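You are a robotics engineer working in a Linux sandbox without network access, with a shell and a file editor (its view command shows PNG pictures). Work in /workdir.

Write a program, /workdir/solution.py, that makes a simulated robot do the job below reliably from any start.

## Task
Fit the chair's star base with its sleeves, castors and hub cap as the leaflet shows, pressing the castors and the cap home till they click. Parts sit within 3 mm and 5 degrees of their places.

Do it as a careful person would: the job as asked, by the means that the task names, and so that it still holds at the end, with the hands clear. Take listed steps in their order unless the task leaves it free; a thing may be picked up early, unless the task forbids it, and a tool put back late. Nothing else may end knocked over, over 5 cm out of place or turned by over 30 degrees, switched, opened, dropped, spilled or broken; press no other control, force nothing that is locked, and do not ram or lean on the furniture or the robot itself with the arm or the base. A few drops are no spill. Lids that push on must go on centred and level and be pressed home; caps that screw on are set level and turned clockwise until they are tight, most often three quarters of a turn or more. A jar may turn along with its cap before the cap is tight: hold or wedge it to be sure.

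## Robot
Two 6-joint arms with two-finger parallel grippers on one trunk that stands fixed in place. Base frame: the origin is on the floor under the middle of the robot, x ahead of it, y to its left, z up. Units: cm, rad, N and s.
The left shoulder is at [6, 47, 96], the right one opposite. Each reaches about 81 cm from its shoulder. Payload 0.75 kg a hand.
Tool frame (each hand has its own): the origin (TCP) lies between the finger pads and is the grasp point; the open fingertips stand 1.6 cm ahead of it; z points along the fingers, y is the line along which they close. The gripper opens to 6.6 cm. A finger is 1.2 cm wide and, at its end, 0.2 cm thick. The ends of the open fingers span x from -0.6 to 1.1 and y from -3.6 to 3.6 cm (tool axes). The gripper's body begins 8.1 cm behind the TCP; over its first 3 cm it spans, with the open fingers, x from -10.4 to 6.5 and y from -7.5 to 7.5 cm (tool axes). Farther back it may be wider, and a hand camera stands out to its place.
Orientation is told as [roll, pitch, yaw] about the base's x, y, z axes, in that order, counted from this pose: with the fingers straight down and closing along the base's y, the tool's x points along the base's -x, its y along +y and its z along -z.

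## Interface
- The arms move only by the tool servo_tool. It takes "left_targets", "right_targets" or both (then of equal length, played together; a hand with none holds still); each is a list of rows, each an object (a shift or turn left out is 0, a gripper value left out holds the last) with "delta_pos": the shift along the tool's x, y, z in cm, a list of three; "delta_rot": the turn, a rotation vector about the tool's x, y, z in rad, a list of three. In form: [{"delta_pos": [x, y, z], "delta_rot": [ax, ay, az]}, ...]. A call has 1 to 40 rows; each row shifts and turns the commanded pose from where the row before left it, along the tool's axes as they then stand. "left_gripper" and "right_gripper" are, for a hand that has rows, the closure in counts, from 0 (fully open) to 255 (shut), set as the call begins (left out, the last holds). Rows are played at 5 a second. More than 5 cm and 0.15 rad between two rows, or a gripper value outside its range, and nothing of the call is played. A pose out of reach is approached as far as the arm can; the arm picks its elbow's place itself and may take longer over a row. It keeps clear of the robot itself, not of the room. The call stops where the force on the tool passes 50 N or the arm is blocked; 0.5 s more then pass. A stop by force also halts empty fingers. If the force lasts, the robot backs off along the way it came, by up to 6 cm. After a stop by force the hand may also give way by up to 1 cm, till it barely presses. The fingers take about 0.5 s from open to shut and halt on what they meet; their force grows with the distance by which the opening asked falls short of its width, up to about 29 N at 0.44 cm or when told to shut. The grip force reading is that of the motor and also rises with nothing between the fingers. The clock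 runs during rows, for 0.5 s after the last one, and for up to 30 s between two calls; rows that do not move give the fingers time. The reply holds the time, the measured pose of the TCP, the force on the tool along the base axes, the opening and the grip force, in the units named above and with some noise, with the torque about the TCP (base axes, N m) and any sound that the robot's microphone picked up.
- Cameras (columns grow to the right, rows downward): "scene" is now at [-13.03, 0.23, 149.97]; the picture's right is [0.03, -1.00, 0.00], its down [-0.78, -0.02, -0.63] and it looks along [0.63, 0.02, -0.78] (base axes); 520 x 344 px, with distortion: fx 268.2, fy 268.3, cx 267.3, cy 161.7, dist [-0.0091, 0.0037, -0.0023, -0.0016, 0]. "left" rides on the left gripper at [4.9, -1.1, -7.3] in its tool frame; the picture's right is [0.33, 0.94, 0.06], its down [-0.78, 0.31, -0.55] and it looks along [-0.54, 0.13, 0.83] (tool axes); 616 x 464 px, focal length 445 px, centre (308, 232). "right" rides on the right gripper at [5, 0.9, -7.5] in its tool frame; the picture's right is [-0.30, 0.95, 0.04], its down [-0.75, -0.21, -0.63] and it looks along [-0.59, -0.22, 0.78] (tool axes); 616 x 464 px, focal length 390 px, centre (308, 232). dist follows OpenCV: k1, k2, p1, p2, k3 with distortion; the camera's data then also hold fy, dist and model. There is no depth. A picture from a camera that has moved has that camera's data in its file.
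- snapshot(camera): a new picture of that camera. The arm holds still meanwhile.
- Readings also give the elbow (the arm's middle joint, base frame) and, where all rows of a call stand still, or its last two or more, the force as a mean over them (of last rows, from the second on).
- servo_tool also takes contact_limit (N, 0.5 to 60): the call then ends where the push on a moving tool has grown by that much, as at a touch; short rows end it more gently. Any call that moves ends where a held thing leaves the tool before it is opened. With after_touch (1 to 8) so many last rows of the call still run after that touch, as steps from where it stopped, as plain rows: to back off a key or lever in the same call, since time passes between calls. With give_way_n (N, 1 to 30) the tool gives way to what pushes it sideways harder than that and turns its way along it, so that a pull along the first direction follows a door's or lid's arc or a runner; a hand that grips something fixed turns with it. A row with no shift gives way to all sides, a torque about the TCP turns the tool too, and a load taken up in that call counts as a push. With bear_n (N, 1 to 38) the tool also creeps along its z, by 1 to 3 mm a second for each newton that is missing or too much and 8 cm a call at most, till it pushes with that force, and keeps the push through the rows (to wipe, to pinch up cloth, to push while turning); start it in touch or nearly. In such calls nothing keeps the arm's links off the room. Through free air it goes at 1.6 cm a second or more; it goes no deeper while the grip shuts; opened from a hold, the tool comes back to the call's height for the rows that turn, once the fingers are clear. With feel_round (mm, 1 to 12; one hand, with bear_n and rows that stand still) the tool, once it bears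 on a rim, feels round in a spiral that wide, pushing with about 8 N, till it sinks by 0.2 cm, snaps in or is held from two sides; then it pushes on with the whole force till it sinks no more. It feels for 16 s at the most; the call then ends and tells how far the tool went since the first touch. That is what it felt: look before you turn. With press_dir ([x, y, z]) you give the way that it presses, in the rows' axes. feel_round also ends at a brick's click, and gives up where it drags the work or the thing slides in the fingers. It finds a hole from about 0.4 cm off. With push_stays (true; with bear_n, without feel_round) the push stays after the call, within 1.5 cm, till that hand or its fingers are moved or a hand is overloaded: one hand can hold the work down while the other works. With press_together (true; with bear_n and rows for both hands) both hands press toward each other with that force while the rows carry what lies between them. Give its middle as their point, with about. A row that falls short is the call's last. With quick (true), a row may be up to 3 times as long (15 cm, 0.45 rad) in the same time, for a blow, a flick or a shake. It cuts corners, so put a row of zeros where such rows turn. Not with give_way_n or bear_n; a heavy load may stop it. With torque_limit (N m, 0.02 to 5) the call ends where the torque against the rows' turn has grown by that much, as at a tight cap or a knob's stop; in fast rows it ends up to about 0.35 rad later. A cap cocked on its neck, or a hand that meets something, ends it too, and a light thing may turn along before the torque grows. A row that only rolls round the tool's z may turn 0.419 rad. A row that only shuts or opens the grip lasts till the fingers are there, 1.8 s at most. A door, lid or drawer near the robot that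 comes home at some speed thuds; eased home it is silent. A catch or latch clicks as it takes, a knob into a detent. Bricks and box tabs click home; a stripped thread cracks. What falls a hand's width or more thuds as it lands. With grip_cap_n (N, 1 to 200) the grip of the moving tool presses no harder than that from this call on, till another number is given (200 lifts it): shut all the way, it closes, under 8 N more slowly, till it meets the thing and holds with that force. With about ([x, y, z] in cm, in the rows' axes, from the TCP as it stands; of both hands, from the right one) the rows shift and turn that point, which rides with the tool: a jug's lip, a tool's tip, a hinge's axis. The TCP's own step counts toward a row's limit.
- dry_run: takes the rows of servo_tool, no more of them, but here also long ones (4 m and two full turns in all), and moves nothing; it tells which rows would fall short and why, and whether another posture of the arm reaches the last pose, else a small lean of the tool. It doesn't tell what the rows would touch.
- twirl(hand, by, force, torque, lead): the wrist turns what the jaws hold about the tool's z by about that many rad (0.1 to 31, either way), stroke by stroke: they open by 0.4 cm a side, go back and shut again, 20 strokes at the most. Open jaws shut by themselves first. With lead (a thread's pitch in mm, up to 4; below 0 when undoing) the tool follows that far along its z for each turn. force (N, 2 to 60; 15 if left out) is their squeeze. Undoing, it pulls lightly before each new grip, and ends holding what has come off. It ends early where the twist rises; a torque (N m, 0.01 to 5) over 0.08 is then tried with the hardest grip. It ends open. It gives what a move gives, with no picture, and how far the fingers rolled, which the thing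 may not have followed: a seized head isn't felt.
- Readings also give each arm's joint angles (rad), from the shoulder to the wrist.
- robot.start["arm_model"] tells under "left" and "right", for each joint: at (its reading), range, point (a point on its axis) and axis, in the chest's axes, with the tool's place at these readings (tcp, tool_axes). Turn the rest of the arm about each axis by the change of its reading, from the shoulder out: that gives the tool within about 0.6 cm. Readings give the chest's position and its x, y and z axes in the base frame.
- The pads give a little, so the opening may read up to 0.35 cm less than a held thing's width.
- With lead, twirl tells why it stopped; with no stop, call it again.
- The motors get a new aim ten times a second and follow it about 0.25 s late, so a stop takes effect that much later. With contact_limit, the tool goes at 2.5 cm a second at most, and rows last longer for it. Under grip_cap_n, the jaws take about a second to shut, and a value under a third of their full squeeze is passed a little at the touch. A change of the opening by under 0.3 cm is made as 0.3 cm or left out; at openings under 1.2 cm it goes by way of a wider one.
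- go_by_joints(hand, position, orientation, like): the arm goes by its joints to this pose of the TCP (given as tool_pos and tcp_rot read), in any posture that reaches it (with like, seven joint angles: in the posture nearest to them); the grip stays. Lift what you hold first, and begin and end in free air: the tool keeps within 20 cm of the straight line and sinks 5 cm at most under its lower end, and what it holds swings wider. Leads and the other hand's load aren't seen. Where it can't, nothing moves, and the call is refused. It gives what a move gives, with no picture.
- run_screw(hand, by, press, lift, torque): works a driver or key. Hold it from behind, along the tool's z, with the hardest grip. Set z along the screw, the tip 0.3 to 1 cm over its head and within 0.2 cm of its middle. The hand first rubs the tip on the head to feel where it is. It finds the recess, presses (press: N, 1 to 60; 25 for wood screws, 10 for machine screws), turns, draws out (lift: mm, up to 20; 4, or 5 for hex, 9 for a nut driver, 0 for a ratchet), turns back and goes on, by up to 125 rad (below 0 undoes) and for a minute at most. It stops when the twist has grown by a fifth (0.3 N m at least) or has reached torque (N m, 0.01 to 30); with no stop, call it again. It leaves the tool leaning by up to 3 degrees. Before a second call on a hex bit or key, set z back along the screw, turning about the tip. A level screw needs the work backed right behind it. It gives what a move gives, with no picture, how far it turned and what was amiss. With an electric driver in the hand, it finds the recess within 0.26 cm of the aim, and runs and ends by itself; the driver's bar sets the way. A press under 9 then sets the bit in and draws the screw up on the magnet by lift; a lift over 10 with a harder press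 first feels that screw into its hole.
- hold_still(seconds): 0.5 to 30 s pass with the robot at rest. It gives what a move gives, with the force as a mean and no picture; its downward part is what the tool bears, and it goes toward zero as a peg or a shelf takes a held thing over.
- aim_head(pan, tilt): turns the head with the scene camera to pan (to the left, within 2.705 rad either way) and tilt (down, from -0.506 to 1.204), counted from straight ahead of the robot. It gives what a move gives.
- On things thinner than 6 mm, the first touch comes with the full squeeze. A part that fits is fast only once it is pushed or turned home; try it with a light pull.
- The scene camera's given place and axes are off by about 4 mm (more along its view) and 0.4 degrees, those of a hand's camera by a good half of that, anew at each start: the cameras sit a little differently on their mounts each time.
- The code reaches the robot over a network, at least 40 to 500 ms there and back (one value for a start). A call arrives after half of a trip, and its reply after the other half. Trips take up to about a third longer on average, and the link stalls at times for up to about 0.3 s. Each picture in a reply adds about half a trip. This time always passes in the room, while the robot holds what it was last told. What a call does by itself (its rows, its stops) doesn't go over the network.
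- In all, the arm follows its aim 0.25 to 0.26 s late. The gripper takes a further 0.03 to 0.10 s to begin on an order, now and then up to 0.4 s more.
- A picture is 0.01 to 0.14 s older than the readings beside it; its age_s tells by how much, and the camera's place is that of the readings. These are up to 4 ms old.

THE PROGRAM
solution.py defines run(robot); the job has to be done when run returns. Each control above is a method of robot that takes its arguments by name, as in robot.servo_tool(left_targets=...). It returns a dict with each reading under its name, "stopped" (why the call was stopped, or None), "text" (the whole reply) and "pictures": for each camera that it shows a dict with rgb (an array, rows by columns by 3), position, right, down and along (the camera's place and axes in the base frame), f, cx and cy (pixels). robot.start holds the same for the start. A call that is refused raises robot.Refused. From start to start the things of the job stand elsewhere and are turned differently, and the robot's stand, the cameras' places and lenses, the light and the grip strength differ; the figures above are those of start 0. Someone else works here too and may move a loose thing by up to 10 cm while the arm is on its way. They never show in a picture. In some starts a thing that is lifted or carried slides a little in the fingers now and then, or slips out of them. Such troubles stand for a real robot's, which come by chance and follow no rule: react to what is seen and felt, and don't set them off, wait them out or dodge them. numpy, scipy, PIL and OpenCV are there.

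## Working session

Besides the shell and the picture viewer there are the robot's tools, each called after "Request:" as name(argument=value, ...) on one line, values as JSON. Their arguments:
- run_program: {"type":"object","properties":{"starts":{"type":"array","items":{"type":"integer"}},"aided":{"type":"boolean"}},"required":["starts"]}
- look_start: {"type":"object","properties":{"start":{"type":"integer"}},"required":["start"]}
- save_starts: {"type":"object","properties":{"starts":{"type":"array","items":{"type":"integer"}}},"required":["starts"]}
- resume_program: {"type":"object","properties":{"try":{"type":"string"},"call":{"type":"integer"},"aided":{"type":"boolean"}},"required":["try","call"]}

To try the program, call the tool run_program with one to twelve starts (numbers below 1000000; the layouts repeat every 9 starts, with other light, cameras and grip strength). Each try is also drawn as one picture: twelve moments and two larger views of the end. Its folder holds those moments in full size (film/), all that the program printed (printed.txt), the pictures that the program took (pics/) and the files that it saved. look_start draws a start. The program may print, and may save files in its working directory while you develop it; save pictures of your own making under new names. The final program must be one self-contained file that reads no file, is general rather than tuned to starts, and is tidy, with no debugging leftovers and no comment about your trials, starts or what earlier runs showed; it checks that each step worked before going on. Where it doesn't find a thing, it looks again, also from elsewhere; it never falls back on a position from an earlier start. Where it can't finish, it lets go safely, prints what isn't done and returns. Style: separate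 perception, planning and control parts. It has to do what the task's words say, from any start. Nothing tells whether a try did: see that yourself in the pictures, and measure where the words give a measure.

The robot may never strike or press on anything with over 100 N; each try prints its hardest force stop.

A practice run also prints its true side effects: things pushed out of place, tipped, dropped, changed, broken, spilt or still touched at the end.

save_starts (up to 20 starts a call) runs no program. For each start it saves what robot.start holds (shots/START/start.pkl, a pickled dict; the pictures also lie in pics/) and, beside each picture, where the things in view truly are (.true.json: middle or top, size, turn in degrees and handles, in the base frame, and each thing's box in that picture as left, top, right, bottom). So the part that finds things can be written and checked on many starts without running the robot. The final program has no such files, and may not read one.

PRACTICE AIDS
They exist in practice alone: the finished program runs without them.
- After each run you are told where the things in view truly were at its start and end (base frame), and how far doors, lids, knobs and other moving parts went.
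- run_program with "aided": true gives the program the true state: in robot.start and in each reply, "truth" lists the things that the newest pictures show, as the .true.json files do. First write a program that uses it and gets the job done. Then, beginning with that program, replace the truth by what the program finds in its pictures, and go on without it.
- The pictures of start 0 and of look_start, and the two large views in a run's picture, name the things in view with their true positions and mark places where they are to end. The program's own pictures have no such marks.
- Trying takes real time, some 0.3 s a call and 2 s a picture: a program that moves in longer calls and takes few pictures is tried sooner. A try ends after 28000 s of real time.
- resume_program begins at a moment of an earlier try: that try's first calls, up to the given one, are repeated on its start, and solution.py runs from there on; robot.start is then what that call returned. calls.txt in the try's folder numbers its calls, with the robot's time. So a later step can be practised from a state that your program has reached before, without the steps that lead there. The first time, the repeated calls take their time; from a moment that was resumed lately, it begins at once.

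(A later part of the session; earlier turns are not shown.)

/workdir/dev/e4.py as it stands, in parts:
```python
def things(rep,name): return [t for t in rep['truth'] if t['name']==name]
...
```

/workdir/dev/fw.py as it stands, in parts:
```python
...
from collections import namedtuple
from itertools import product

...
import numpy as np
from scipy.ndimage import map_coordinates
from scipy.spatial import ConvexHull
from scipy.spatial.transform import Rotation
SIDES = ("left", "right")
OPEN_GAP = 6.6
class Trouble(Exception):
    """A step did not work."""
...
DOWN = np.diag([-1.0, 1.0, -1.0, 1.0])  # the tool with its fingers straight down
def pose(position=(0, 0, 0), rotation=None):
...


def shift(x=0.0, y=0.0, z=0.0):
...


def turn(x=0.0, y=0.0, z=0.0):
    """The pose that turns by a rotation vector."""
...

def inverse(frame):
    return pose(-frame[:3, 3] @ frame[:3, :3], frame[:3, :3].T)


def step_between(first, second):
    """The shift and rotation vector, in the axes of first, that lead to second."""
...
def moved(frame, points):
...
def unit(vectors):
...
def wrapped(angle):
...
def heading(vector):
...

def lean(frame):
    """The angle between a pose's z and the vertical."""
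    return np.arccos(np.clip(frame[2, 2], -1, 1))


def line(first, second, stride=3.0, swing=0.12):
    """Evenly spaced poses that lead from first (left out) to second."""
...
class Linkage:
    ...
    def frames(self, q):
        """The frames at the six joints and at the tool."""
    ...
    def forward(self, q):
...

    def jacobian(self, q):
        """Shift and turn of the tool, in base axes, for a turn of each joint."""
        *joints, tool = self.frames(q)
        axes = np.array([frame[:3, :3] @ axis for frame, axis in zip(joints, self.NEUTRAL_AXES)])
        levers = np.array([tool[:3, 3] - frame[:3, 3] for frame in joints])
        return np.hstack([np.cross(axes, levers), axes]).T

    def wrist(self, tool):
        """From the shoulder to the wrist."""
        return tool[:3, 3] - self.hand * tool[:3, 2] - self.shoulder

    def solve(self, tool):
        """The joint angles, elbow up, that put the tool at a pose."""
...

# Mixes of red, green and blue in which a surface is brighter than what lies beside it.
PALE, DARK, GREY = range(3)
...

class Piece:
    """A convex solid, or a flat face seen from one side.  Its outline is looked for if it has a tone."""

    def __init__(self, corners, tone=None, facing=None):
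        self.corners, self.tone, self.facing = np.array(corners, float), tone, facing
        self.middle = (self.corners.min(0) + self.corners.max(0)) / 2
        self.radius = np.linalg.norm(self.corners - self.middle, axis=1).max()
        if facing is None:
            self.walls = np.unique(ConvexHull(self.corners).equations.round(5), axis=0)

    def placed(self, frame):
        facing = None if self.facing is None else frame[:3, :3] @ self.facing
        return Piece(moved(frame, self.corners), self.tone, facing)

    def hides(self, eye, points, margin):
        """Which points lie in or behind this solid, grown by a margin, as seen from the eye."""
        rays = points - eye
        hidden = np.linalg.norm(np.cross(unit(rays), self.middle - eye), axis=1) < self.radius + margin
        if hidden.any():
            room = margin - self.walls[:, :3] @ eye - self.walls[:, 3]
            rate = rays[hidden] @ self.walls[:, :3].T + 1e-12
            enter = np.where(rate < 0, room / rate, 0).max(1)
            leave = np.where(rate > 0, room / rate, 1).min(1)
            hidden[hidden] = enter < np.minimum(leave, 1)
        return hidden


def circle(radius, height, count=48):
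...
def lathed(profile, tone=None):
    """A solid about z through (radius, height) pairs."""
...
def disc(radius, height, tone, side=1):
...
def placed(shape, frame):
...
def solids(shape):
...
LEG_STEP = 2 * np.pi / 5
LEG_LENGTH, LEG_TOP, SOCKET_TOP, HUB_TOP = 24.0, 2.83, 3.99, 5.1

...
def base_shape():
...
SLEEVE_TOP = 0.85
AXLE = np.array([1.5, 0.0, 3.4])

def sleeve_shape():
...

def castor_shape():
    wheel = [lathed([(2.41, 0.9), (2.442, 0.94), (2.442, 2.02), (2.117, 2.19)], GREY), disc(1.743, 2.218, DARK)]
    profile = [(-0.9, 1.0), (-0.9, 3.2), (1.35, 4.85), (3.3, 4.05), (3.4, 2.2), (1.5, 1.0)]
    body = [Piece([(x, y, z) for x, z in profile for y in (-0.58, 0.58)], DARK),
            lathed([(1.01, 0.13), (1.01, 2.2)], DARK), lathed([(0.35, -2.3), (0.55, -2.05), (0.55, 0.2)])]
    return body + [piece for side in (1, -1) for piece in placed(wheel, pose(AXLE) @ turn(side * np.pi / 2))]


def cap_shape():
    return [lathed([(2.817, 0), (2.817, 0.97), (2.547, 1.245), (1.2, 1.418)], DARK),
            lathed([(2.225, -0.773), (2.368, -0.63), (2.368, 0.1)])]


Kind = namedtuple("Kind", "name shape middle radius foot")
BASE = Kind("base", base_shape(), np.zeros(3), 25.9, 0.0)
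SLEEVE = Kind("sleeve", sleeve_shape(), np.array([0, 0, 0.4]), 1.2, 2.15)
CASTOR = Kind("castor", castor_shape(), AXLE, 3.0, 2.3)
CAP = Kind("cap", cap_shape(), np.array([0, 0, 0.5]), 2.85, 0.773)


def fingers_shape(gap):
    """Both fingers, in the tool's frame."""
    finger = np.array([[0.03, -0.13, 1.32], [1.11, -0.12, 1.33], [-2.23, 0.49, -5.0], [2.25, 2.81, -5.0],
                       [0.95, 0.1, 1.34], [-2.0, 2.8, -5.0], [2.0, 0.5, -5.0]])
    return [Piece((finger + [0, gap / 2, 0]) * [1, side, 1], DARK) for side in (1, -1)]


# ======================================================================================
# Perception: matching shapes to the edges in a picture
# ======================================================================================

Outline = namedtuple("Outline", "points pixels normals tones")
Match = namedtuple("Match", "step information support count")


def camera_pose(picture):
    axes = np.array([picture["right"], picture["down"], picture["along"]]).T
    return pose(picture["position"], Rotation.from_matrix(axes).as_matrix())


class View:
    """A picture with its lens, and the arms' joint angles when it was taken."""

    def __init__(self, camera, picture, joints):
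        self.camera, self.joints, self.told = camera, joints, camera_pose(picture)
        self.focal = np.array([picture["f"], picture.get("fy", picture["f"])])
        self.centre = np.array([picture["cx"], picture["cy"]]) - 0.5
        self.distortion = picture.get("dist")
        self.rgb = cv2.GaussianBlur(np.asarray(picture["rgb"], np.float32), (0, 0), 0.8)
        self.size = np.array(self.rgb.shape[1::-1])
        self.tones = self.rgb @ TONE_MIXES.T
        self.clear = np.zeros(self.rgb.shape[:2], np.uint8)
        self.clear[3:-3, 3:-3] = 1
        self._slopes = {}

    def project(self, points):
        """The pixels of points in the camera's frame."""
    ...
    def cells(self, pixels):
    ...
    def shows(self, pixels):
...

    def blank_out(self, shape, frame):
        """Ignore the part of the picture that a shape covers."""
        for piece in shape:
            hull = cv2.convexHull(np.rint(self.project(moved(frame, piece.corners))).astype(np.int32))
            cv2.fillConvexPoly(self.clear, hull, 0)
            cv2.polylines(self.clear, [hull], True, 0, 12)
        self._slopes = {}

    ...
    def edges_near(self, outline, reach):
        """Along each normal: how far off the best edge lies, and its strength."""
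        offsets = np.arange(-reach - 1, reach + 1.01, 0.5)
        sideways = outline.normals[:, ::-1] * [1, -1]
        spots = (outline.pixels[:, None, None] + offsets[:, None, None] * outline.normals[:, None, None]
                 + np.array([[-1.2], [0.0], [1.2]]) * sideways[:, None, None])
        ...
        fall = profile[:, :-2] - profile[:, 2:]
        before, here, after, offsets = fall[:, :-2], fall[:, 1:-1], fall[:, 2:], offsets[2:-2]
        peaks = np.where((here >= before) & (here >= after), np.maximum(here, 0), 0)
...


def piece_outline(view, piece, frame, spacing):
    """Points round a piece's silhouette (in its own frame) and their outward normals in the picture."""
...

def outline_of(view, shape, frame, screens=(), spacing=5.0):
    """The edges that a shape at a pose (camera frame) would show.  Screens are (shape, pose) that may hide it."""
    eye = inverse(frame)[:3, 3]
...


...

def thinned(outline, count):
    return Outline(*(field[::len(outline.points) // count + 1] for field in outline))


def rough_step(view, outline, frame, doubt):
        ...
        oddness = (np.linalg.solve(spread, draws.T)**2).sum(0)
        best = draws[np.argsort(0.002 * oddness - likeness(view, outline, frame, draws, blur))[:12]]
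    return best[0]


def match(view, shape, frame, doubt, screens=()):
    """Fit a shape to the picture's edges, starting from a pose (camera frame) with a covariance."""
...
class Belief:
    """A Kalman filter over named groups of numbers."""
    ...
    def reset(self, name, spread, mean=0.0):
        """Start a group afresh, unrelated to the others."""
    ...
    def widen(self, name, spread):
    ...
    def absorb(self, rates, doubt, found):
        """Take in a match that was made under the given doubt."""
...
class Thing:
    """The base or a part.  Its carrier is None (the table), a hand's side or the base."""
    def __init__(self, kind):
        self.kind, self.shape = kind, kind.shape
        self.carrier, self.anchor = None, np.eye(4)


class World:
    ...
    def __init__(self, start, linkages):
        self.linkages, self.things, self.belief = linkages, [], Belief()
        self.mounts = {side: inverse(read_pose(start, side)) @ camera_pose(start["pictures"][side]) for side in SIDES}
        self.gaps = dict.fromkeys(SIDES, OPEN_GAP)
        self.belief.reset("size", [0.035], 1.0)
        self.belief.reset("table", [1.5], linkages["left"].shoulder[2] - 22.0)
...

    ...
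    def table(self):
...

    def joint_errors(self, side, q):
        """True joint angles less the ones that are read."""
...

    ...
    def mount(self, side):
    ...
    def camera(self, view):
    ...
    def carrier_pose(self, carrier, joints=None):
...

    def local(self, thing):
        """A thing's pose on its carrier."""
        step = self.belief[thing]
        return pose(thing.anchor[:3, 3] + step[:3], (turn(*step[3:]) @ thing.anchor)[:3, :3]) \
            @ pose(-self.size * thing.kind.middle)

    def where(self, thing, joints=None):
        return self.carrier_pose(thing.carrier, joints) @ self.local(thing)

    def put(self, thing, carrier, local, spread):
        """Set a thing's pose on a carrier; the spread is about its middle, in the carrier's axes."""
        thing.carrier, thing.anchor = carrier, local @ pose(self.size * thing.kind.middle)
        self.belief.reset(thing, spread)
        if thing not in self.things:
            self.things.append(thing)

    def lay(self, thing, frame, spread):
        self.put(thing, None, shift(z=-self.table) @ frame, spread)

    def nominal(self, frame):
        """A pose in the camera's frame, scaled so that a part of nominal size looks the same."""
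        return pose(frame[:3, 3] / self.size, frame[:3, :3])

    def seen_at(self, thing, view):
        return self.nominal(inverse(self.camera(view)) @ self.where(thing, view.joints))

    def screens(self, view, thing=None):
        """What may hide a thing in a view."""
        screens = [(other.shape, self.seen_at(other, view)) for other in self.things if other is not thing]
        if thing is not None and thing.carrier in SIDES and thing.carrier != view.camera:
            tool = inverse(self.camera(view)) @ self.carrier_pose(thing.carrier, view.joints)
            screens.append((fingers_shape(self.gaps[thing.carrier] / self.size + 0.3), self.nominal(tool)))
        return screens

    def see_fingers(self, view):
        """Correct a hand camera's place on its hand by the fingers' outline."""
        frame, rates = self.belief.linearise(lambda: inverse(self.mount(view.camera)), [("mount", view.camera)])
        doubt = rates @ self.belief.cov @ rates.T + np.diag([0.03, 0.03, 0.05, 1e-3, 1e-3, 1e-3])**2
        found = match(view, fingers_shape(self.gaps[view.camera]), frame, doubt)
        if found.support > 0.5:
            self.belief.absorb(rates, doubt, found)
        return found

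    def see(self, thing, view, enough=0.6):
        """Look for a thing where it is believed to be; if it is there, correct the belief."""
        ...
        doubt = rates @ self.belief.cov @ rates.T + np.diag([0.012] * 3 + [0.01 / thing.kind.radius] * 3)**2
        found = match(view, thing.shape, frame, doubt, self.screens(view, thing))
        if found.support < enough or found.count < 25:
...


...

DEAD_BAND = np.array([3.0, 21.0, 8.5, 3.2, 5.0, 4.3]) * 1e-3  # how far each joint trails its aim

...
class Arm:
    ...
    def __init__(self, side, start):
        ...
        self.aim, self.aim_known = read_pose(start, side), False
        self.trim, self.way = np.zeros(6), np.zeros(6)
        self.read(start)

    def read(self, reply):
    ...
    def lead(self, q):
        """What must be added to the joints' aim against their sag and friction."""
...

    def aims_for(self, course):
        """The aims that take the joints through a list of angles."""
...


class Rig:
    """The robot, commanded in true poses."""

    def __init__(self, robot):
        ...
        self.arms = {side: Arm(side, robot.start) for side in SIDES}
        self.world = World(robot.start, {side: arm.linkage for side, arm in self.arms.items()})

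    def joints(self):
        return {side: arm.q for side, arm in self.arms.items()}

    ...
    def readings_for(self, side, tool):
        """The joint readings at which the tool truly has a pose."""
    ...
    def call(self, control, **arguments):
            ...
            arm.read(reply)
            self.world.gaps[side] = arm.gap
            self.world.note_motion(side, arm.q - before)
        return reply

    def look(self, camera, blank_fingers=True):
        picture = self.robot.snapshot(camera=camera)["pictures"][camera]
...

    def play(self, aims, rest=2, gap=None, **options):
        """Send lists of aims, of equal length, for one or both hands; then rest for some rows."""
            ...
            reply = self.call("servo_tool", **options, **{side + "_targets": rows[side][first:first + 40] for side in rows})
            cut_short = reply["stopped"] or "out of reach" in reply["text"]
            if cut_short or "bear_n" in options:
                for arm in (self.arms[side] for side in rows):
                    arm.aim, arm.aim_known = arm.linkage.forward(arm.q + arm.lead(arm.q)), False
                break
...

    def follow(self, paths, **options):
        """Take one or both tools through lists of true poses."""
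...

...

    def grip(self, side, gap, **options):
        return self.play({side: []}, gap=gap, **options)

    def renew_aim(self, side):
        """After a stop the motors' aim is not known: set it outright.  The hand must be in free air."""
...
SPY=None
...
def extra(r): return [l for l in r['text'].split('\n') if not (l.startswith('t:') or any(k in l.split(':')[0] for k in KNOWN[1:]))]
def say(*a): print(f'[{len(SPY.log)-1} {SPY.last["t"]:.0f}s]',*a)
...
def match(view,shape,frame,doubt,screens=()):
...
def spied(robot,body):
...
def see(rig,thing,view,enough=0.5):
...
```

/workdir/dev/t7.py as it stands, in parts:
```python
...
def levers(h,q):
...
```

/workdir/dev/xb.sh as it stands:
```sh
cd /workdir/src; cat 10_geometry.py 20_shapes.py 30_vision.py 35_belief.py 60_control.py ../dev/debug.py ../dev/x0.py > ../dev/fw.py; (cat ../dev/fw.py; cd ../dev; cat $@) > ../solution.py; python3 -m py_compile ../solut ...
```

View /workdir/tmp/m1.png

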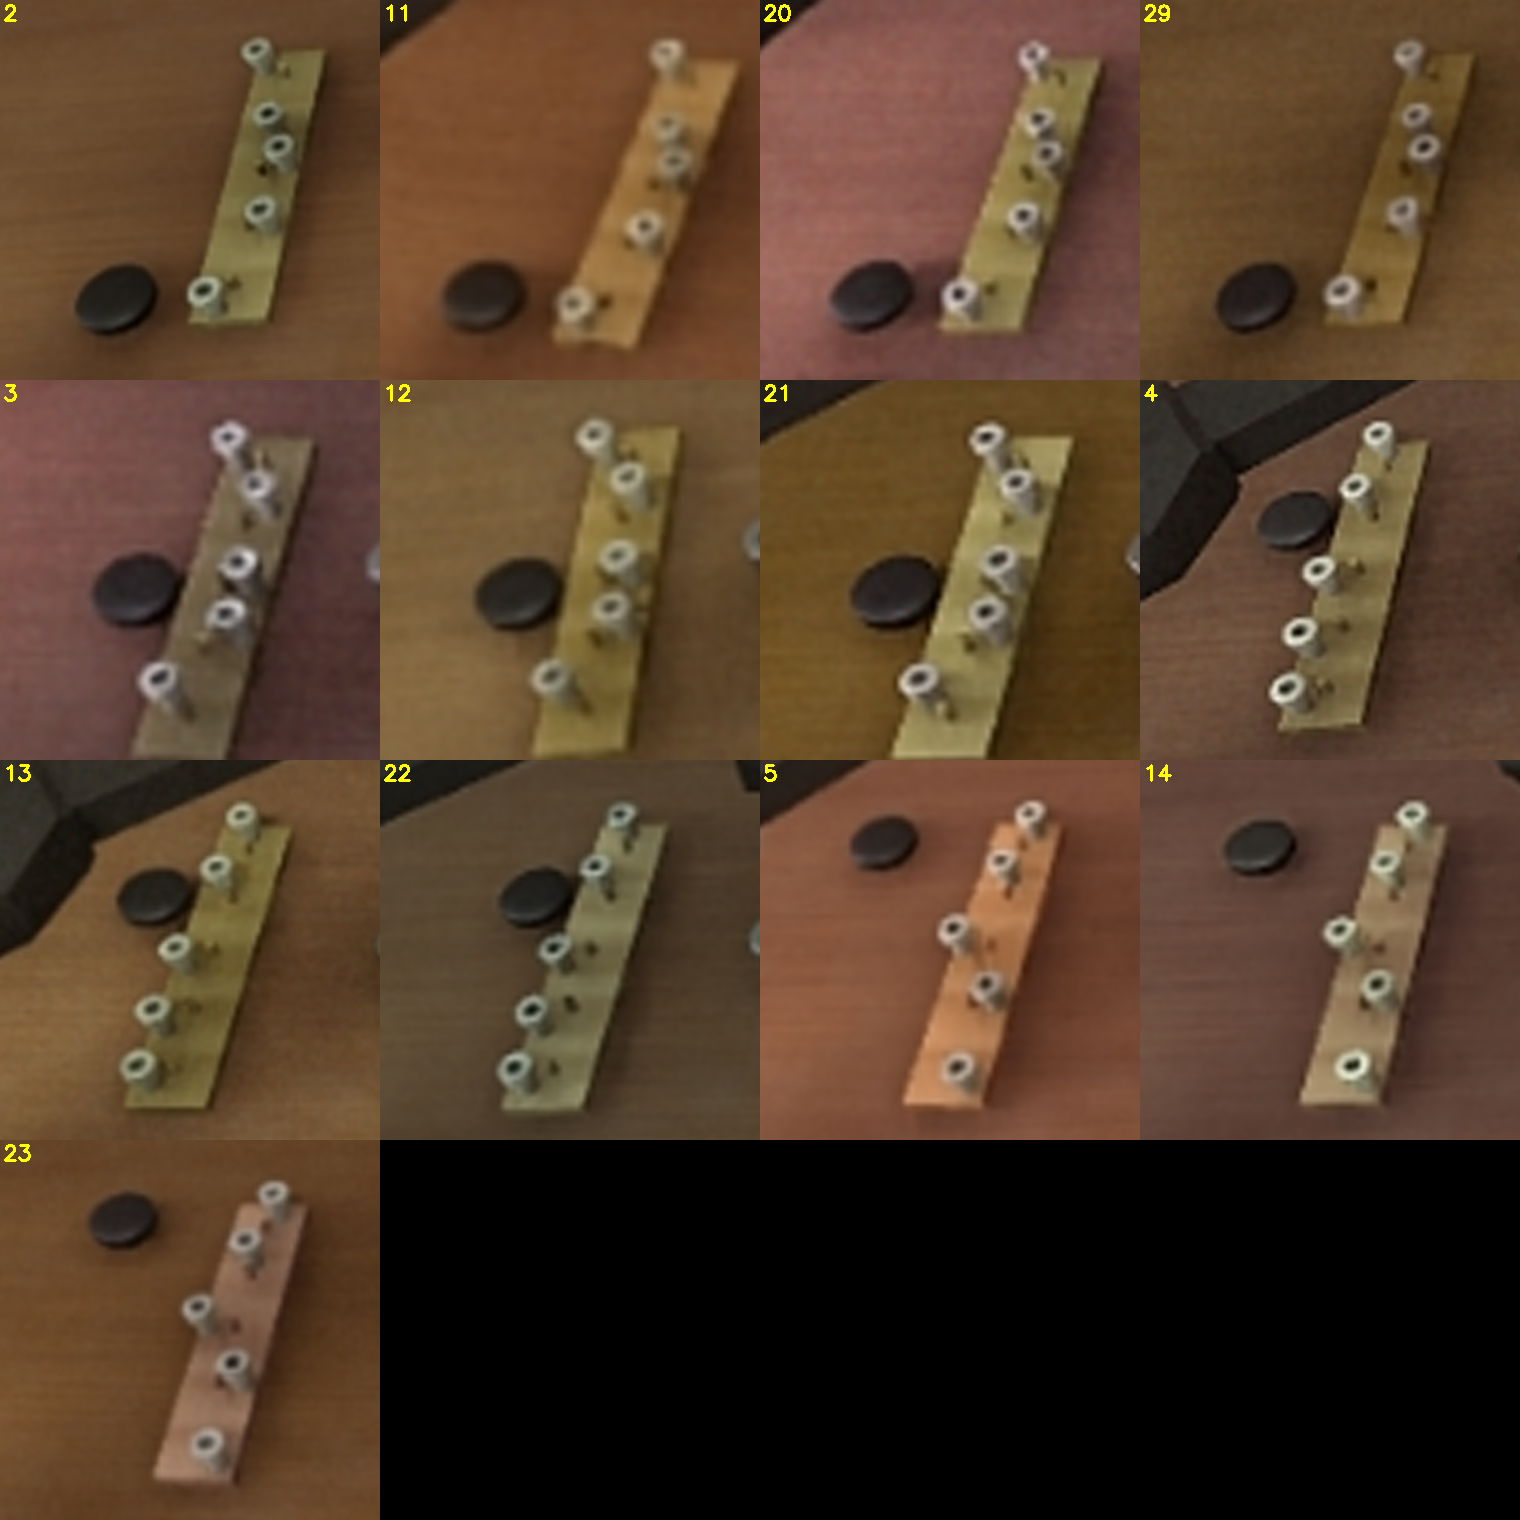

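```bash
cd /workdir; python3 - <<'E'
import re
def sub(f,a,b,n=1):
    s=open(f).read(); assert a in s,(f,a); open(f,'w').write(s.replace(a,b))
def between(f,a,b,new):
    s=open(f).read(); i=s.index(a); j=s.index(b,i) if b else len(s); open(f,'w').write(s[:i]+new+s[j:])
g='src/10_geometry.py'
sub(g,'def inverse(frame):','''def hand_pose(position, yaw=0.0, tilt=0.0):
    """A tool that faces along yaw, its fingers tilted forward from straight down."""
    return pose(position) @ turn(z=yaw) @ turn(y=-tilt) @ DOWN


def scaled(frame, factor):
    return pose(frame[:3, 3] * factor, frame[:3, :3])


def inverse(frame):''')
between(g,'    def jacobian','    def wrist','''    def levers(self, q, point):
        """The joints' torques (N m) for each newton that a point of the tool pushes down with."""
        *joints, tool = self.frames(q)
        return np.array([np.cross(moved(tool, point) - frame[:3, 3], frame[:3, :3] @ axis)[2] / 100
                         for frame, axis in zip(joints, self.NEUTRAL_AXES)])

''')
sub(g,'def lean(frame):','''def apart(first, second):
    """The distance between two points as seen from above."""
    return np.hypot(first[0] - second[0], first[1] - second[1])


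def lean(frame):''')
h='src/20_shapes.py'
between(h,'# Mixes of red','class Piece','''# An edge's tone tells whether its inside is the paler side, the darker side or either.
PALE, DARK, EITHER = range(3)
TONE_MIXES = np.array([[0.0, 0.0, 1.0], [-0.8, -0.2, 0.0]], np.float32)


''')
sub(h,'    def hides(','''    def distance(self, points):
        """About how far the nearest of some points is from this solid; below zero inside."""
        return (points @ self.walls[:, :3].T + self.walls[:, 3]).max(1).min()

    def hides(''')
sub(h,'LEG_LENGTH, LEG_TOP, SOCKET_TOP, HUB_TOP = 24.0, 2.83, 3.99, 5.1','LEG_LENGTH, LEG_TOP, SOCKET_TOP, HUB_TOP, BEVEL = 24.0, 2.83, 3.99, 5.1, 0.18')
sub(h,'[1.5, 0.0, 3.4]','[1.5, 0.0, 3.43]')
between(h,'def castor_shape','def fingers_shape','''def castor_shape():
    wheel = [lathed([(2.443, 0.917), (2.443, 2.02), (2.112, 2.197)], EITHER), disc(1.746, 2.215, DARK)]
    profile = [(1.476, 4.82), (3.36, 4.12), (3.4, 2.2), (1.5, 1.0), (-0.9, 1.0), (-0.9, 3.15)]
    housing = [(x, y, z) for x, z in profile for y in (-0.573, 0.573)]
    body = [Piece(housing), Piece(housing[:4], EITHER, np.array([0.35, 0, 0.94])),
            lathed([(1.0, 0.137), (1.0, 2.2)], EITHER), lathed([(1.05, 1.8), (1.05, 2.3)]),
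            lathed([(0.35, -2.3), (0.55, -2.05), (0.55, 0.2)])]
    return body + [piece for side in (1, -1) for piece in placed(wheel, pose(AXLE) @ turn(side * np.pi / 2))]


def cap_shape():
    return [lathed([(2.817, 0), (2.817, 0.97), (2.547, 1.245), (1.2, 1.418)], DARK), disc(2.817, 0.97, EITHER),
            lathed([(2.225, -0.773), (2.368, -0.63), (2.368, 0.1)])]


def all_round(rests, count, arc=2 * np.pi):
    return [turn(z=i * arc / count) @ rest for rest in rests for i in range(count)]


@dataclass(frozen=True, eq=False)
class Kind:
    name: str
    count: int
    shape: list
    rests: list                 # the poses in which it stands ready, from the table's top
    radius: float
    middle: tuple = (0, 0, 0)
    foot: float = 0.0           # how deep it goes into its seat
    grip: tuple = (0, 0, 0)     # where the fingertips hold it
    width: float = 0.0          # its width there
    crown: tuple = (0, 0, 0)    # where a fingertip can bear on it from above
    tilt: float = 0.1           # the hand's tilt at which its camera sees enough of it
    is_round: bool = False
    clicks: bool = False


RACK_TOP, BLOCK_TOP = 1.18, 3.0
BASE = Kind("base", 1, base_shape(), all_round([pose()], 28, LEG_STEP), 25.9, grip=(LEG_LENGTH, 0, 2.0), width=3.7)
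SLEEVE = Kind("sleeve", 5, sleeve_shape(), [shift(z=2.15 + RACK_TOP), shift(z=2.15)], 1.2, middle=(0, 0, 0.4),
              foot=2.15, grip=(0, 0, 0.0), width=2.3, crown=(0, 0.8, SLEEVE_TOP), is_round=True)
CASTOR = Kind("castor", 5, castor_shape(), all_round([shift(z=BLOCK_TOP) @ turn(y=0.07)], 24), 3.0, middle=AXLE,
              foot=2.3, grip=(0.7, 0, 2.75), width=4.5, crown=(1.1, 1.4, 5.85), tilt=0.3, clicks=True)
CAP = Kind("cap", 1, cap_shape(), [shift(z=0.773)], 2.85, middle=(0, 0, 0.5),
           foot=0.773, grip=(0, 0, 0.1), width=5.6, crown=(0, 0.6, 1.42), is_round=True, clicks=True)

FINGERTIP = np.array([0.5, 0.0, 1.6])  # midway between the fingers' ends, in the tool's frame


''')
v='src/30_vision.py'
sub(v,'        self.tones = self.rgb @ TONE_MIXES.T\n','')
between(v,'    def blank_out','        before, here, after','''    def without(self, shape, frame):
        """This view less the part of it that a shape covers."""
        view = copy(self)
        view.clear, view._slopes = self.clear.copy(), {}
        for piece in shape:
            hull = cv2.convexHull(np.rint(self.project(moved(frame, piece.corners))).astype(np.int32))
            cv2.fillConvexPoly(view.clear, hull, 0)
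            cv2.polylines(view.clear, [hull], True, 0, 12)
        return view

    def slopes(self, blur):
        """For each tone the outward normal of the edge at each pixel, with faint and strong edges made more alike."""
        if blur not in self._slopes:
            down, right = np.gradient(cv2.GaussianBlur(self.rgb, (0, 0), blur), axis=(0, 1))
            fall = -(right + 1j * down)
            tones = np.dstack([fall @ TONE_MIXES.T, np.sqrt((fall**2).sum(-1))])
            tones *= self.clear[..., None] / (np.abs(tones) + 7.0 / blur)
            tones[..., EITHER] *= tones[..., EITHER] / (np.abs(tones[..., EITHER]) + 1e-6)
            self._slopes[blur] = tones
        return self._slopes[blur]

    def edges_near(self, outline, reach):
        """Along each normal: how far off the best edge lies, and its strength."""
        offsets = np.arange(-reach - 1, reach + 1.01, 0.5)
        sideways = outline.normals[:, ::-1] * [1, -1]
        spots = outline.pixels[:, None] + offsets[:, None] * outline.normals[:, None]
        profile = np.mean([cv2.remap(self.rgb, np.float32(spots + aside * sideways[:, None]), None, cv2.INTER_LINEAR,
                                     borderMode=cv2.BORDER_REPLICATE) for aside in (-1.2, 0.0, 1.2)], axis=0)
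        fall = profile[:, :-2] - profile[:, 2:]
        fall = np.dstack([fall @ TONE_MIXES.T, 0.8 * np.linalg.norm(fall, axis=-1)])[np.arange(len(fall)), :, outline.tones]
''')
between(v,'def outline_of','def thinned','''def whole_outline(view, shape, frame, spacing=5.0):
    """The edges that a shape at a pose (camera frame) turns to the camera."""
    eye = inverse(frame)[:3, 3]
    pieces = [piece for piece in shape if piece.tone is not None
              and (piece.facing is None or piece.facing @ unit(eye - piece.middle) > 0.12)]
    traced = [piece_outline(view, piece, frame, spacing) for piece in pieces]
    points = np.vstack([np.zeros((0, 3))] + [trace[0] for trace in traced])
    normals = np.vstack([np.zeros((0, 2))] + [trace[1] for trace in traced])
    tones = np.array([piece.tone for piece, trace in zip(pieces, traced) for _ in trace[0]], int)
    keep = np.ones(len(points), bool)
    for piece in solids(shape):
        keep[keep] = ~piece.hides(eye, points[keep], -0.02)
    return Outline(points[keep], view.project(moved(frame, points[keep])), normals[keep], tones[keep])


def outline_of(view, shape, frame, screens=(), spacing=5.0):
    """The edges that a picture would show of a shape.  Screens are (shape, pose) that may hide it."""
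    outline = whole_outline(view, shape, frame, spacing)
    keep = view.shows(outline.pixels)
    for other, other_frame in screens:
        back = inverse(other_frame)
        theirs = moved(back @ frame, outline.points)
        for piece in solids(other):
            keep[keep] = ~piece.hides(back[:3, 3], theirs[keep], 0.08)
    return Outline(*(field[keep] for field in outline))


def likeness(view, outline, trials, blur):
    """How well an outline meets the picture's edges, for many trial places (camera frame) of its points."""
    normals = outline.normals @ [1, -1j]
    rows, columns = view.cells(view.project(trials))
    return (view.slopes(blur)[rows, columns, outline.tones] @ normals**(1 + (outline.tones == EITHER))).real / len(normals)


''')
sub(v,'''        best = draws[np.argsort(0.002 * oddness - likeness(view, outline, frame, draws, blur))[:12]]''','''        trials = outline.points @ Rotation.from_rotvec(-draws[:, 3:]).as_matrix() + draws[:, None, :3]
        best = draws[np.argsort(0.002 * oddness - likeness(view, outline, moved(frame, trials), blur))[:12]]''')
s=open(v).read()
s+='''def likely_poses(view, kind, rests, ground, radius):
    """Poses on the ground (a pose in the camera's frame), within a radius, where a kind may be; best first."""
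    tile = float(np.clip(3 * kind.radius, 9, 2 * radius))
    ticks = tile * np.arange(-np.rint(radius / tile), np.rint(radius / tile) + 1)
    found = []
    for x, y in product(ticks, ticks):
        corners = moved(ground @ shift(x, y, rests[0][2, 3]), circle(0.45 * tile, 0, 6))
        if np.hypot(x, y) > radius + tile / 2 or not view.shows(view.project(corners)).any():
            continue
        pixel = max(corners[:, 2].mean(), 12) / view.focal[0]
        blur = float(np.clip(np.rint(kind.radius / pixel / 12), 2, 3))
        offsets = np.arange(-tile / 2, tile / 2, blur * pixel)
        grid = np.dstack(np.meshgrid(offsets, offsets, 0)).reshape(-1, 3)
        for rest in rests:
            frame = ground @ shift(x, y) @ rest
            outline = thinned(whole_outline(view, kind.shape, frame), 80)
            if len(outline.points) < 12:
                continue
            scores = likeness(view, outline, moved(frame, outline.points) + (grid @ ground[:3, :3].T)[:, None], blur)
            tops = cv2.dilate(scores.reshape(len(offsets), -1), np.ones((9, 9))).ravel()
            found += [(scores[i], pose(grid[i] + [x, y, 0]) @ rest) for i in np.flatnonzero(scores >= np.maximum(tops, 0.2))]
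    best = []
    for _, frame in sorted(found, key=lambda entry: -entry[0]):
        if all(apart(moved(frame, kind.middle), moved(other, kind.middle)) > 1.3 * kind.radius for other in best):
            best.append(frame)
    return best


'''
open(v,'w').write(s)
sub(g,'from scipy.ndimage import map_coordinates\n','')
sub(g,'from itertools','from copy import copy\nfrom dataclasses import dataclass\nfrom itertools')
b='src/35_belief.py'
sub(b,'''        self.kind, self.shape = kind, kind.shape
        self.carrier, self.anchor = None, np.eye(4)''','''        self.kind, self.carrier, self.anchor = kind, None, np.eye(4)''')
sub(b,'self.linkages, self.things, self.belief = linkages, [], Belief()','''self.linkages, self.belief = linkages, Belief()
        self.base, self.things, self.holders = Thing(BASE), [], []''')
between(b,'    def local(self','    def see_fingers','''    def local(self, thing):
        """A thing's pose on its carrier."""
        step = self.belief[thing]
        middle = pose(thing.anchor[:3, 3] + step[:3], (turn(*step[3:]) @ thing.anchor)[:3, :3])
        return middle @ pose(-self.sized(thing.kind.middle))

    def where(self, thing, joints=None):
        return self.carrier_pose(thing.carrier, joints) @ self.local(thing)

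    def middle(self, thing):
        return moved(self.where(thing), self.sized(thing.kind.middle))

    def loose(self, kind):
        return [thing for thing in self.things if thing.kind is kind and thing.carrier is None]

    def missing(self, kind):
        return kind.count - sum(thing.kind is kind for thing in self.things)

    def put(self, thing, carrier, local, spread):
        """Set a thing's pose on a carrier; the spread is about its middle, in the carrier's axes."""
        thing.carrier, thing.anchor = carrier, local @ pose(self.sized(thing.kind.middle))
        self.belief.reset(thing, spread)
        if thing not in self.things:
            self.things.append(thing)

    def forget(self, thing):
        self.things.remove(thing)

    def nominal(self, frame):
        """A pose in the camera's frame, scaled so that a part of nominal size looks the same."""
        return scaled(frame, 1 / self.size)

    def seen_at(self, thing, view):
        return self.nominal(inverse(self.camera(view)) @ self.where(thing, view.joints))

    def screens(self, view, thing):
        """What may hide a thing in a view."""
        screens = [(other.kind.shape, self.seen_at(other, view)) for other in self.things if other is not thing]
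        for side in SIDES:
            tool = inverse(self.camera(view)) @ self.tool(side, view.joints[side])
            screens.append((fingers_shape(view.gaps[side] / self.size), self.nominal(tool)))
        return screens

    def beyond_fingers(self, view):
        if view.camera == "scene":
            return view
        return view.without(fingers_shape(view.gaps[view.camera]), inverse(self.mount(view.camera)))

''')
sub(b,"        self.gaps = dict.fromkeys(SIDES, OPEN_GAP)\n","")
sub(b,"fingers_shape(self.gaps[view.camera])","fingers_shape(view.gaps[view.camera])")
sub(b,"            self.belief.absorb(rates, doubt, found)\n        return found\n","            self.belief.absorb(rates, doubt, found)\n        return found.support > 0.5\n")
sub(b,"    def joint_errors","    def sized(self, point):\n        return self.size * np.array(point, float)\n\n    def joint_errors")
between(b,"        found = match(view, thing.shape",None,'''        free = view if thing.carrier == view.camera else self.beyond_fingers(view)
        found = match(free, thing.kind.shape, frame, doubt, self.screens(view, thing))
        if found.support < enough or found.count < 35:
            return False
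        self.belief.absorb(rates, doubt, found)
        return True

    def sightings(self, kind, view, rests, centre, radius):
        """Poses near a point of the table where a picture may show a thing of this kind."""
        ground = shift(centre[0], centre[1], self.table)
        seen = self.nominal(inverse(self.camera(view)) @ ground)
        return [ground @ scaled(frame, self.size)
                for frame in likely_poses(self.beyond_fingers(view), kind, rests, seen, radius)]

    def discover_base(self, view, centre, radius):
        """Search a picture for the base.  Its legs keep their numbers; the first starts out toward the robot."""
        first_leg = heading(self.where(self.base)[:, 0]) if self.base in self.things else np.pi
        for frame in self.sightings(BASE, view, BASE.rests, centre, radius)[:1]:
            legs_on = np.rint(wrapped(first_leg - heading(frame[:, 0])) / LEG_STEP)
            self.put(self.base, None, shift(z=-self.table) @ frame @ turn(z=legs_on * LEG_STEP), [2, 2, 0, 0, 0, 0.04])
            return self.see(self.base, view, 0.5)
        return False

    def discover_parts(self, kind, view, rests, centre, radius):
        """Search a picture for parts of a kind that are not known yet."""
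        part = Thing(kind)
        for frame in self.sightings(kind, view, rests, centre, radius)[:8]:
            if self.missing(kind) and self.room_at([moved(frame, self.sized(kind.middle))]) > 0.3 * kind.radius:
                self.put(part, None, shift(z=-self.table) @ frame, [0.5, 0.5, 0.5, 0.01, 0.01, 0.12 * (not kind.is_round)])
                if self.see(part, view, 0.75):
                    part = Thing(kind)
                else:
                    self.forget(part)

    def room_at(self, points, ignored=None):
        """About how far some points keep from the things that no hand holds."""
        return self.size * min((piece.distance(moved(inverse(frame), points) / self.size)
                                for thing in self.things if thing is not ignored and thing.carrier not in SIDES
                                for frame in [self.where(thing)] for piece in solids(thing.kind.shape)), default=np.inf)


''')
sub(v,'''and the arms' joint angles when it was taken."""

    def __init__(self, camera, picture, joints):
        self.camera, self.joints, self.told = camera, joints, camera_pose(picture)''','''and the arms' joint angles and finger gaps when it was taken."""

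    def __init__(self, camera, picture, joints, gaps):
        self.camera, self.joints, self.gaps, self.told = camera, joints, gaps, camera_pose(picture)''')
E
cat > dev/ed.py <<'E'
def sub(f,a,b):
    s=open(f).read(); assert a in s,(f,a); open(f,'w').write(s.replace(a,b))
def between(f,a,b,new):
    s=open(f).read(); i=s.index(a); j=s.index(b,i) if b else len(s); open(f,'w').write(s[:i]+new+s[j:])
G,H,V,B,P,C,L,J=['/workdir/src/'+n+'.py' for n in('10_geometry','20_shapes','30_vision','35_belief','50_planning','60_control','70_scout','80_job')]
E
cat > src/50_planning.py <<'E'
# ======================================================================================
# Planning
# ======================================================================================

REACH = 58.3          # from shoulder to wrist, with some bend left in the elbow
HEADROOM = 13.5       # above the table, clear of a base that has its castors
ROBOT_FRONT = 21.0    # the robot's platform ends here

Seat = namedtuple("Seat", "kind name point")    # the point is in the base's frame
Grasp = namedtuple("Grasp", "hold yaw")         # the tool in the part's frame; the hand's yaw at the seat


def leg_seat(kind, leg):
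    height = SOCKET_TOP + BEVEL + SLEEVE_TOP * (kind is CASTOR)
    return Seat(kind, f"{kind.name} of leg {leg % 5 + 1}", moved(turn(z=leg * LEG_STEP), [LEG_LENGTH, 0, height]))


HUB_SEAT = Seat(CAP, "hub cap", np.array([0, 0, HUB_TOP + BEVEL]))


def outward(side):
    return 1 if side == "left" else -1


def hand_points(gap):
    """Points on the outside of the fingers and of the gripper's body, in the tool's frame."""
    fingers = [(x, side * (gap / 2 + y), FINGERTIP[2] - back) for back in (0, 1, 2, 3.5, 5, 7) for side in (1, -1)
               for x in (-0.36 * back, 1.1 + 0.18 * back) for y in (0, 0.2 + 0.42 * back)]
    return np.array(fingers + list(product(np.linspace(-10.4, 6.5, 6), np.linspace(-7.5, 7.5, 7), (-8.1, -11.1))))


class Planner:
    """Chooses poses and paths for the hands from what is known of the world."""

    def __init__(self, world):
        self.world = world

    def bearing(self, side, point):
        return heading(point - self.world.linkages[side].shoulder)

    def stretch(self, side, tool):
        return np.linalg.norm(self.world.linkages[side].wrist(tool))

    def seat_point(self, seat):
        return moved(self.world.where(self.world.base), self.world.sized(seat.point))

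    def opening(self, kind):
        return min(self.world.size * kind.width + 2.0, OPEN_GAP)

    def parking(self, side):
        return hand_pose([28, 42 * outward(side), self.world.table + 28])

    def within_reach(self, side, tool):
        """The pose, drawn toward the shoulder if it is too far from it."""
        wrist = self.world.linkages[side].wrist(tool)
        excess = max(np.hypot(*wrist[:2]) - np.sqrt(REACH**2 - wrist[2]**2), 0)
        return shift(*(-excess * unit(wrist[:2]))) @ tool

    def facing(self, side, target, distance, tool):
        """A tool's pose, shifted so that its camera looks at the target from a distance."""
        return self.within_reach(side, pose(target - moved(tool @ self.world.mount(side), [0, 0, distance])) @ tool)

    def viewpoint(self, side, target, distance, swing=0.0, tilt=0.0):
        return self.facing(side, target, distance, hand_pose(target, self.bearing(side, target) + swing, tilt))

    def route(self, side, start, goal, hanging):
        """Up, across and down, so that what hangs below the tool passes over all that is on the table."""
        linkage, level = self.world.linkages[side], self.world.table + HEADROOM + hanging
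        first, second = (self.within_reach(side, shift(z=max(level - end[2, 3], 0)) @ end) for end in (start, goal))
        joints = linkage.solve(first), linkage.solve(second)
        count = len(line(first, second)) + 1
        across = [self.within_reach(side, pose(position, linkage.forward(q)[:3, :3])) for position, q in
                  zip(np.linspace(first[:3, 3], second[:3, 3], count), np.linspace(*joints, count))]
        return line(start, first, 2.0) + across[1:] + line(second, goal, 2.0)

    def awkwardness(self, side, tool, gap, ignored=None):
        """A cost for working at a pose: infinite if the arm cannot, high where the hand has little room."""
        world, linkage = self.world, self.world.linkages[side]
        q, stretch = linkage.solve(tool), max(self.stretch(side, tool), self.stretch(side, shift(z=4) @ tool))
        points = moved(tool, hand_points(gap))
        if (stretch > REACH or q[4] < 0.25 or (q < linkage.limits[:, 0] + 0.15).any()
                or (q > linkage.limits[:, 1] - 0.15).any() or points[:, 2].min() < world.table + 0.2
                or ((points[:, 0] < ROBOT_FRONT) & (points[:, 2] < linkage.shoulder[2] - 12.5)).any()):
            return np.inf
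        room = min([world.room_at(points, ignored)] + [holder.distance(points) for holder in world.holders])
        return 2 * max(0.5 - room, 0) + 0.1 * abs(q[5]) + 0.1 * abs(q[3]) + 0.08 * max(stretch + 2 - REACH, 0)

    def grasp(self, side, part, seat):
        """How to hold a part so that the hand can both take it and bring it home."""
        world, kind, point = self.world, part.kind, self.seat_point(seat)
        frame, gap, options = world.where(part), self.opening(kind), []
        for tilt in np.arange(0.1, 0.86, 0.05):
            holds = [hand_pose(world.sized(kind.grip), spin, tilt) @ pose(-FINGERTIP)
                     for spin in np.linspace(0, 2 * np.pi, 24 if kind.is_round else 2, endpoint=False)]
            yaws = self.bearing(side, point) + np.arange(-3, 4) * 0.35
            taking = [self.awkwardness(side, frame @ hold, gap, part) for hold in holds]
            fitting = [self.awkwardness(side, pose(point) @ turn(z=yaw) @ holds[0], gap, world.base) for yaw in yaws]
            cost = min(taking) + min(fitting) + abs(tilt - kind.tilt)
            options.append((cost, Grasp(holds[np.argmin(taking)], yaws[np.argmin(fitting)])))
        cost, grasp = min(options, key=lambda option: option[0])
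        if np.isinf(cost):
            raise Trouble(f"the {side} hand cannot reach both the {kind.name} and its seat")
        return grasp

    def placing(self, part, point, yaw):
        """The tool's pose at which the part that it holds stands upright at a point."""
        local = self.world.local(part)
        up = local[:3, 2]
        across = unit(np.array([0, 1, 0]) - up * up[1])
        return pose(point) @ turn(z=yaw) @ inverse(pose(local[:3, 3], np.c_[np.cross(across, up), across, up]))

    def socket_hold(self, leg, tilt):
        """The tool that grips a leg's socket from outside, in the base's frame."""
        return turn(z=leg * LEG_STEP) @ hand_pose(self.world.sized(BASE.grip), np.pi, tilt) @ pose(-FINGERTIP)

    def working_pose(self):
        """Where the base, its first leg toward the robot, is easiest to reach; close to where it lies."""
        world, hub = self.world, self.world.middle(self.world.base)
        others = [world.middle(thing) for thing in world.things if thing.carrier is None and thing is not world.base]
        room = min([BASE.radius * world.size + 7.5] + [apart(hub, other) for other in others])
        holds = [("left", -1), ("left", 0), ("right", 0), ("right", 1)]

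        def strain(frame):
            stretches = [self.stretch(side, frame @ self.socket_hold(leg, 0.45)) for side, leg in holds]
            stretches += [apart(frame[:3, 3], world.linkages[self.hand_for(cap)].shoulder) - 10 for cap in world.loose(CAP)]
            return np.logaddexp.reduce(stretches + [52]) + 0.2 * apart(frame[:3, 3], hub) + abs(frame[1, 0])

        places = [hub + [x, y, 0] for x, y in product(range(-3, 1), range(-4, 5)) if np.hypot(x, y) < 4.5]
        return min((pose(place) @ turn(z=np.pi + bias) for place in places for bias in np.linspace(-0.35, 0.35, 15)
                    if all(apart(place, other) >= room for other in others)), key=strain)

    def hand_for(self, part):
        return "left" if self.world.middle(part)[1] > self.world.middle(self.world.base)[1] else "right"

    def turning_hold(self, side, leg, course):
        """The hold on a leg's socket that a hand can keep while the base runs through a course."""
        def strain(tilt):
            tools = [frame @ self.socket_hold(leg, tilt) for frame in course[::4] + course[-1:]]
            return (min(max(self.awkwardness(side, tool, OPEN_GAP, self.world.base) for tool in tools), 10) + tilt
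                    + max(max(self.stretch(side, tool) for tool in tools) - REACH, 0))

        return self.socket_hold(leg, min(np.arange(0.1, 0.8, 0.05), key=strain))


E
python3 - <<'E'
import sys; sys.path.insert(0,'dev')
from ed import *
sub(C,"DEAD_BAND = np","STIFFNESS = np.array([43.0, 265.0, 227.0, 10.0, 37.0, 10.4])    # N m / rad\nDEAD_BAND = np")
between(C,"    def aims_for","class Rig",'''    def aims_for(self, course, push=0.0):
        """The aims that take the joints through a list of angles, while the downward push grows to a force."""
        aims, last = [], self.q
        for q, force in zip(course, np.linspace(self.push, push, len(course) + 1)[1:]):
            self.way = np.clip(0.7 * self.way + (q - last) / 0.004, -1, 1)
            aims.append(self.linkage.forward(q + self.lead(q) + force * self.linkage.levers(q, FINGERTIP) / STIFFNESS))
            last = q
        self.push = push
        return aims


''')
sub(C,"self.trim, self.way = np.zeros(6), np.zeros(6)\n        self.read","self.trim, self.way, self.push = np.zeros(6), np.zeros(6), 0.0\n        self.read")
sub(C,"            self.world.gaps[side] = arm.gap\n","")
sub(C,"for side, arm in self.arms.items()})\n\n    def joints","for side, arm in self.arms.items()})\n        self.planner, self.clicks = Planner(self.world), 0\n\n    def joints")
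sub(C,"arm.q - before)\n","arm.q - before)\n        self.clicks += any(sound in str(reply.get(\"heard\")) for sound in (\"snap\", \"click\"))\n")
between(C,"    def look(","    def play",'''    def look(self, camera):
        picture = self.robot.snapshot(camera=camera)["pictures"][camera]
        if camera in SIDES:
            arm = self.arms[camera]
            arm.q = arm.linkage.solve(camera_pose(picture) @ inverse(self.world.mounts[camera]))
        return View(camera, picture, self.joints(), {side: arm.gap for side, arm in self.arms.items()})

''')
sub(C,'''            cut_short = reply["stopped"] or "out of reach" in reply["text"]
            if cut_short or "bear_n" in options:''','''            if reply["stopped"] or "out of reach" in reply["text"]:''')
sub(C,"arm.aim, arm.aim_known = arm.linkage.forward(arm.q + arm.lead(arm.q)), False","arm.aim, arm.aim_known, arm.push = arm.linkage.forward(arm.q + arm.lead(arm.q)), False, 0.0")
between(C,"    def follow(","    def grip",'''    def follow(self, paths, push=0.0, **options):
        """Take one or both tools through lists of true poses."""
        return self.play({side: self.arms[side].aims_for([self.readings_for(side, tool) for tool in path], push)
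                          for side, path in paths.items()}, **options)

    def glide(self, side, goal, stride=1.0, **options):
        return self.follow({side: line(self.tool(side), goal, stride)}, **options)

    def lower(self, side, goal, **options):
        """Glide through free air, and trim the moves that follow by what this one misses."""
        self.glide(side, goal, 0.7, **options)
        self.arms[side].trim += 0.6 * np.clip(self.readings_for(side, goal) - self.arms[side].q, -0.02, 0.02)

    def lift(self, side, height, **options):
        return self.glide(side, self.planner.within_reach(side, shift(z=height) @ self.tool(side)), **options)

    def travel(self, side, goal, hanging=FINGERTIP[2], **options):
        self.renew_aim(side)
        self.arms[side].trim = np.zeros(6)
        return self.follow({side: self.planner.route(side, self.tool(side), goal, hanging)}, **options)

    def park(self, side):
        self.travel(side, self.planner.parking(side))

''')
E
cat > src/70_scout.py <<'E'
# ======================================================================================
# The job: looking round
# ======================================================================================

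class Scout:
    """Takes the cameras to where they can find the base and the parts."""

    def __init__(self, rig):
        self.rig, self.world, self.planner = rig, rig.world, rig.planner

    def view_from(self, side, tool, **options):
        self.rig.travel(side, tool, **options)
        return self.rig.look(side)

    def overviews(self, centre):
        """Pictures of the table, from elsewhere each time."""
        yield self.rig.look("scene")
        if "head pan, tilt" in self.rig.robot.start:
            for pan, tilt in ((0.0, 0.85), (0.35, 0.75), (-0.35, 0.75)):
                self.rig.call("aim_head", pan=pan, tilt=tilt)
                yield self.rig.look("scene")
        for side in SIDES:
            view = self.view_from(side, self.planner.viewpoint(side, centre, 50))
            self.rig.park(side)
            yield view

    def find_base(self):
        centre = np.array([58.0, 0.0, self.world.table])
        if not any(self.world.discover_base(view, centre, 32) for view in self.overviews(centre)):
            raise Trouble("the base is nowhere to be seen")

    def calibrate(self, side):
        """Learn an arm's errors by looking at its fingers, and at the base from several postures."""
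        hub = self.world.middle(self.world.base)
        seen = 0
        for aside, distance, swing, tilt in ((0, 42, 0, 0), (0.5, 32, -0.5, 0.15), (-0.5, 30, 0.55, 0.2),
                                             (0.2, 26, 0.1, 0.35), (-0.3, 38, -0.3, 0), (0.3, 38, 0.4, 0)):
            target = moved(pose(hub) @ turn(z=self.planner.bearing(side, hub) + aside), [-10, 0, LEG_TOP])
            view = self.view_from(side, self.planner.viewpoint(side, target, distance, swing, tilt), gap=OPEN_GAP)
            self.world.see_fingers(view)
            seen += self.world.see(self.world.base, view, 0.7)
            if seen == 4:
                return
        if seen < 2:
            raise Trouble(f"the {side} camera does not find the base")

    def search(self, side, kinds, places):
        """Look at places on the table, twice over, till no part of these kinds is missing."""
        for swing, place in product((0.0, 0.7, -0.7), places):
            wanted = [kind for kind in kinds if self.world.missing(kind)]
            if not wanted:
                return
            self.glance(side, wanted, place, swing)

    def glance(self, side, kinds, place, swing):
        target = np.array([place[0], place[1], self.world.table + 3])
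        view = self.view_from(side, self.planner.viewpoint(side, target, 33, swing), gap=OPEN_GAP)
        for kind in kinds:
            self.world.discover_parts(kind, view, kind.rests, target, 18)

    def find_parts(self, kinds):
        """Search the table on both sides of the base, from near to far."""
        hub = self.world.middle(self.world.base)
        for swing, lane, side, ahead in product((0.0, 0.6, -0.6), (38, 52), SIDES, (44, 60)):
            wanted = [kind for kind in kinds if self.world.missing(kind)]
            if not wanted:
                return
            self.glance(side, wanted, (ahead, hub[1] + lane * outward(side)), swing)


E
cat > src/80_job.py <<'E'
# ======================================================================================
# The job: fitting the parts
# ======================================================================================

IN_HAND = [0.3, 0.03, 0.3, 0.01, 0.1, 0.01]  # how far a part may slide between the fingers
ON_TABLE = [0.15, 0.15, 0, 0, 0, 0.006]      # how far the base may creep while it is worked on


class Setback(Exception):
    """An attempt did not work, and another may."""


class Fitter:
    """Fits the parts to the base."""

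    def __init__(self, robot):
        self.rig = Rig(robot)
        self.world, self.planner, self.scout = self.rig.world, self.rig.planner, Scout(self.rig)
        self.undone = [leg_seat(kind, leg).name for kind in (SLEEVE, CASTOR) for leg in range(5)] + [HUB_SEAT.name]
        self.near_leg, self.working_pose = 0, None

    def assemble(self):
        self.get_bearings()
        self.fit_all_legs(SLEEVE)
        self.fit_all_legs(CASTOR)
        self.fit(self.hand_for(CAP), HUB_SEAT)

    def get_bearings(self):
        for side in SIDES:
            self.rig.park(side)
        self.scout.find_base()
        for side in SIDES:
            self.scout.calibrate(side)
            self.rig.park(side)
        self.scout.find_parts((SLEEVE, CAP, CASTOR))
        for side in SIDES:
            self.rig.park(side)
        self.world.note_rack()
        self.working_pose = self.planner.working_pose()

    def loose(self, kind):
        if not self.world.loose(kind):
            self.scout.find_parts([kind])
        if not self.world.loose(kind):
            raise Trouble(f"no loose {kind.name} can be found")
        return self.world.loose(kind)

    def hand_for(self, kind):
        return self.planner.hand_for(self.loose(kind)[0])

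    def fit_all_legs(self, kind):
        """Serve the leg on the hand's own side, and bring the next one there; the last is served in front."""
        side = self.hand_for(kind)
        way, first = -outward(side), self.near_leg
        for number in range(5):
            if 0 < number < 4:
                self.turn_base(way)
                self.rig.park(next(other for other in SIDES if other != side))
            self.fit(side, leg_seat(kind, first + way * (1 - number)))
        self.rig.park(side)

    # Turning the base

    def turn_base(self, way):
        """Turn the base on by one leg, anticlockwise if way is 1, with a hand on each of two sockets."""
        rig, world, base = self.rig, self.world, self.world.base
        legs = {"left": self.near_leg - (way > 0), "right": self.near_leg + (way < 0)}
        self.near_leg -= way
        goal = self.working_pose @ turn(z=-self.near_leg * LEG_STEP)

        def course():
            return [world.where(base)] + line(world.where(base), shift(z=world.table - goal[2, 3]) @ goal, 0.5, 0.05)

        holds = {side: self.planner.turning_hold(side, leg, course()) for side, leg in legs.items()}
        for side, hold in holds.items():
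            tool = world.where(base) @ hold
            rig.travel(side, self.planner.facing(side, tool[:3, 3], 17, tool), gap=OPEN_GAP)
            self.check_base(rig.look(side))
        for side, hold in holds.items():
            rig.lower(side, shift(z=3) @ world.where(base) @ hold)
            rig.glide(side, world.where(base) @ hold)
        rig.play({side: [] for side in SIDES}, rest=4, gap=0.0)
        rig.follow({side: [frame @ hold for frame in course()] for side, hold in holds.items()})
        rig.play({side: [] for side in SIDES}, rest=3, gap=OPEN_GAP)
        world.put(base, None, shift(z=-goal[2, 3]) @ goal, [0.8, 0.8, 0, 0, 0, 0.03])
        for side in SIDES:
            rig.lift(side, 4)
            tool = world.where(base) @ holds[side]
            rig.glide(side, self.planner.facing(side, tool[:3, 3], 20, tool), 2.0)
            self.check_base(rig.look(side))

    def check_base(self, view):
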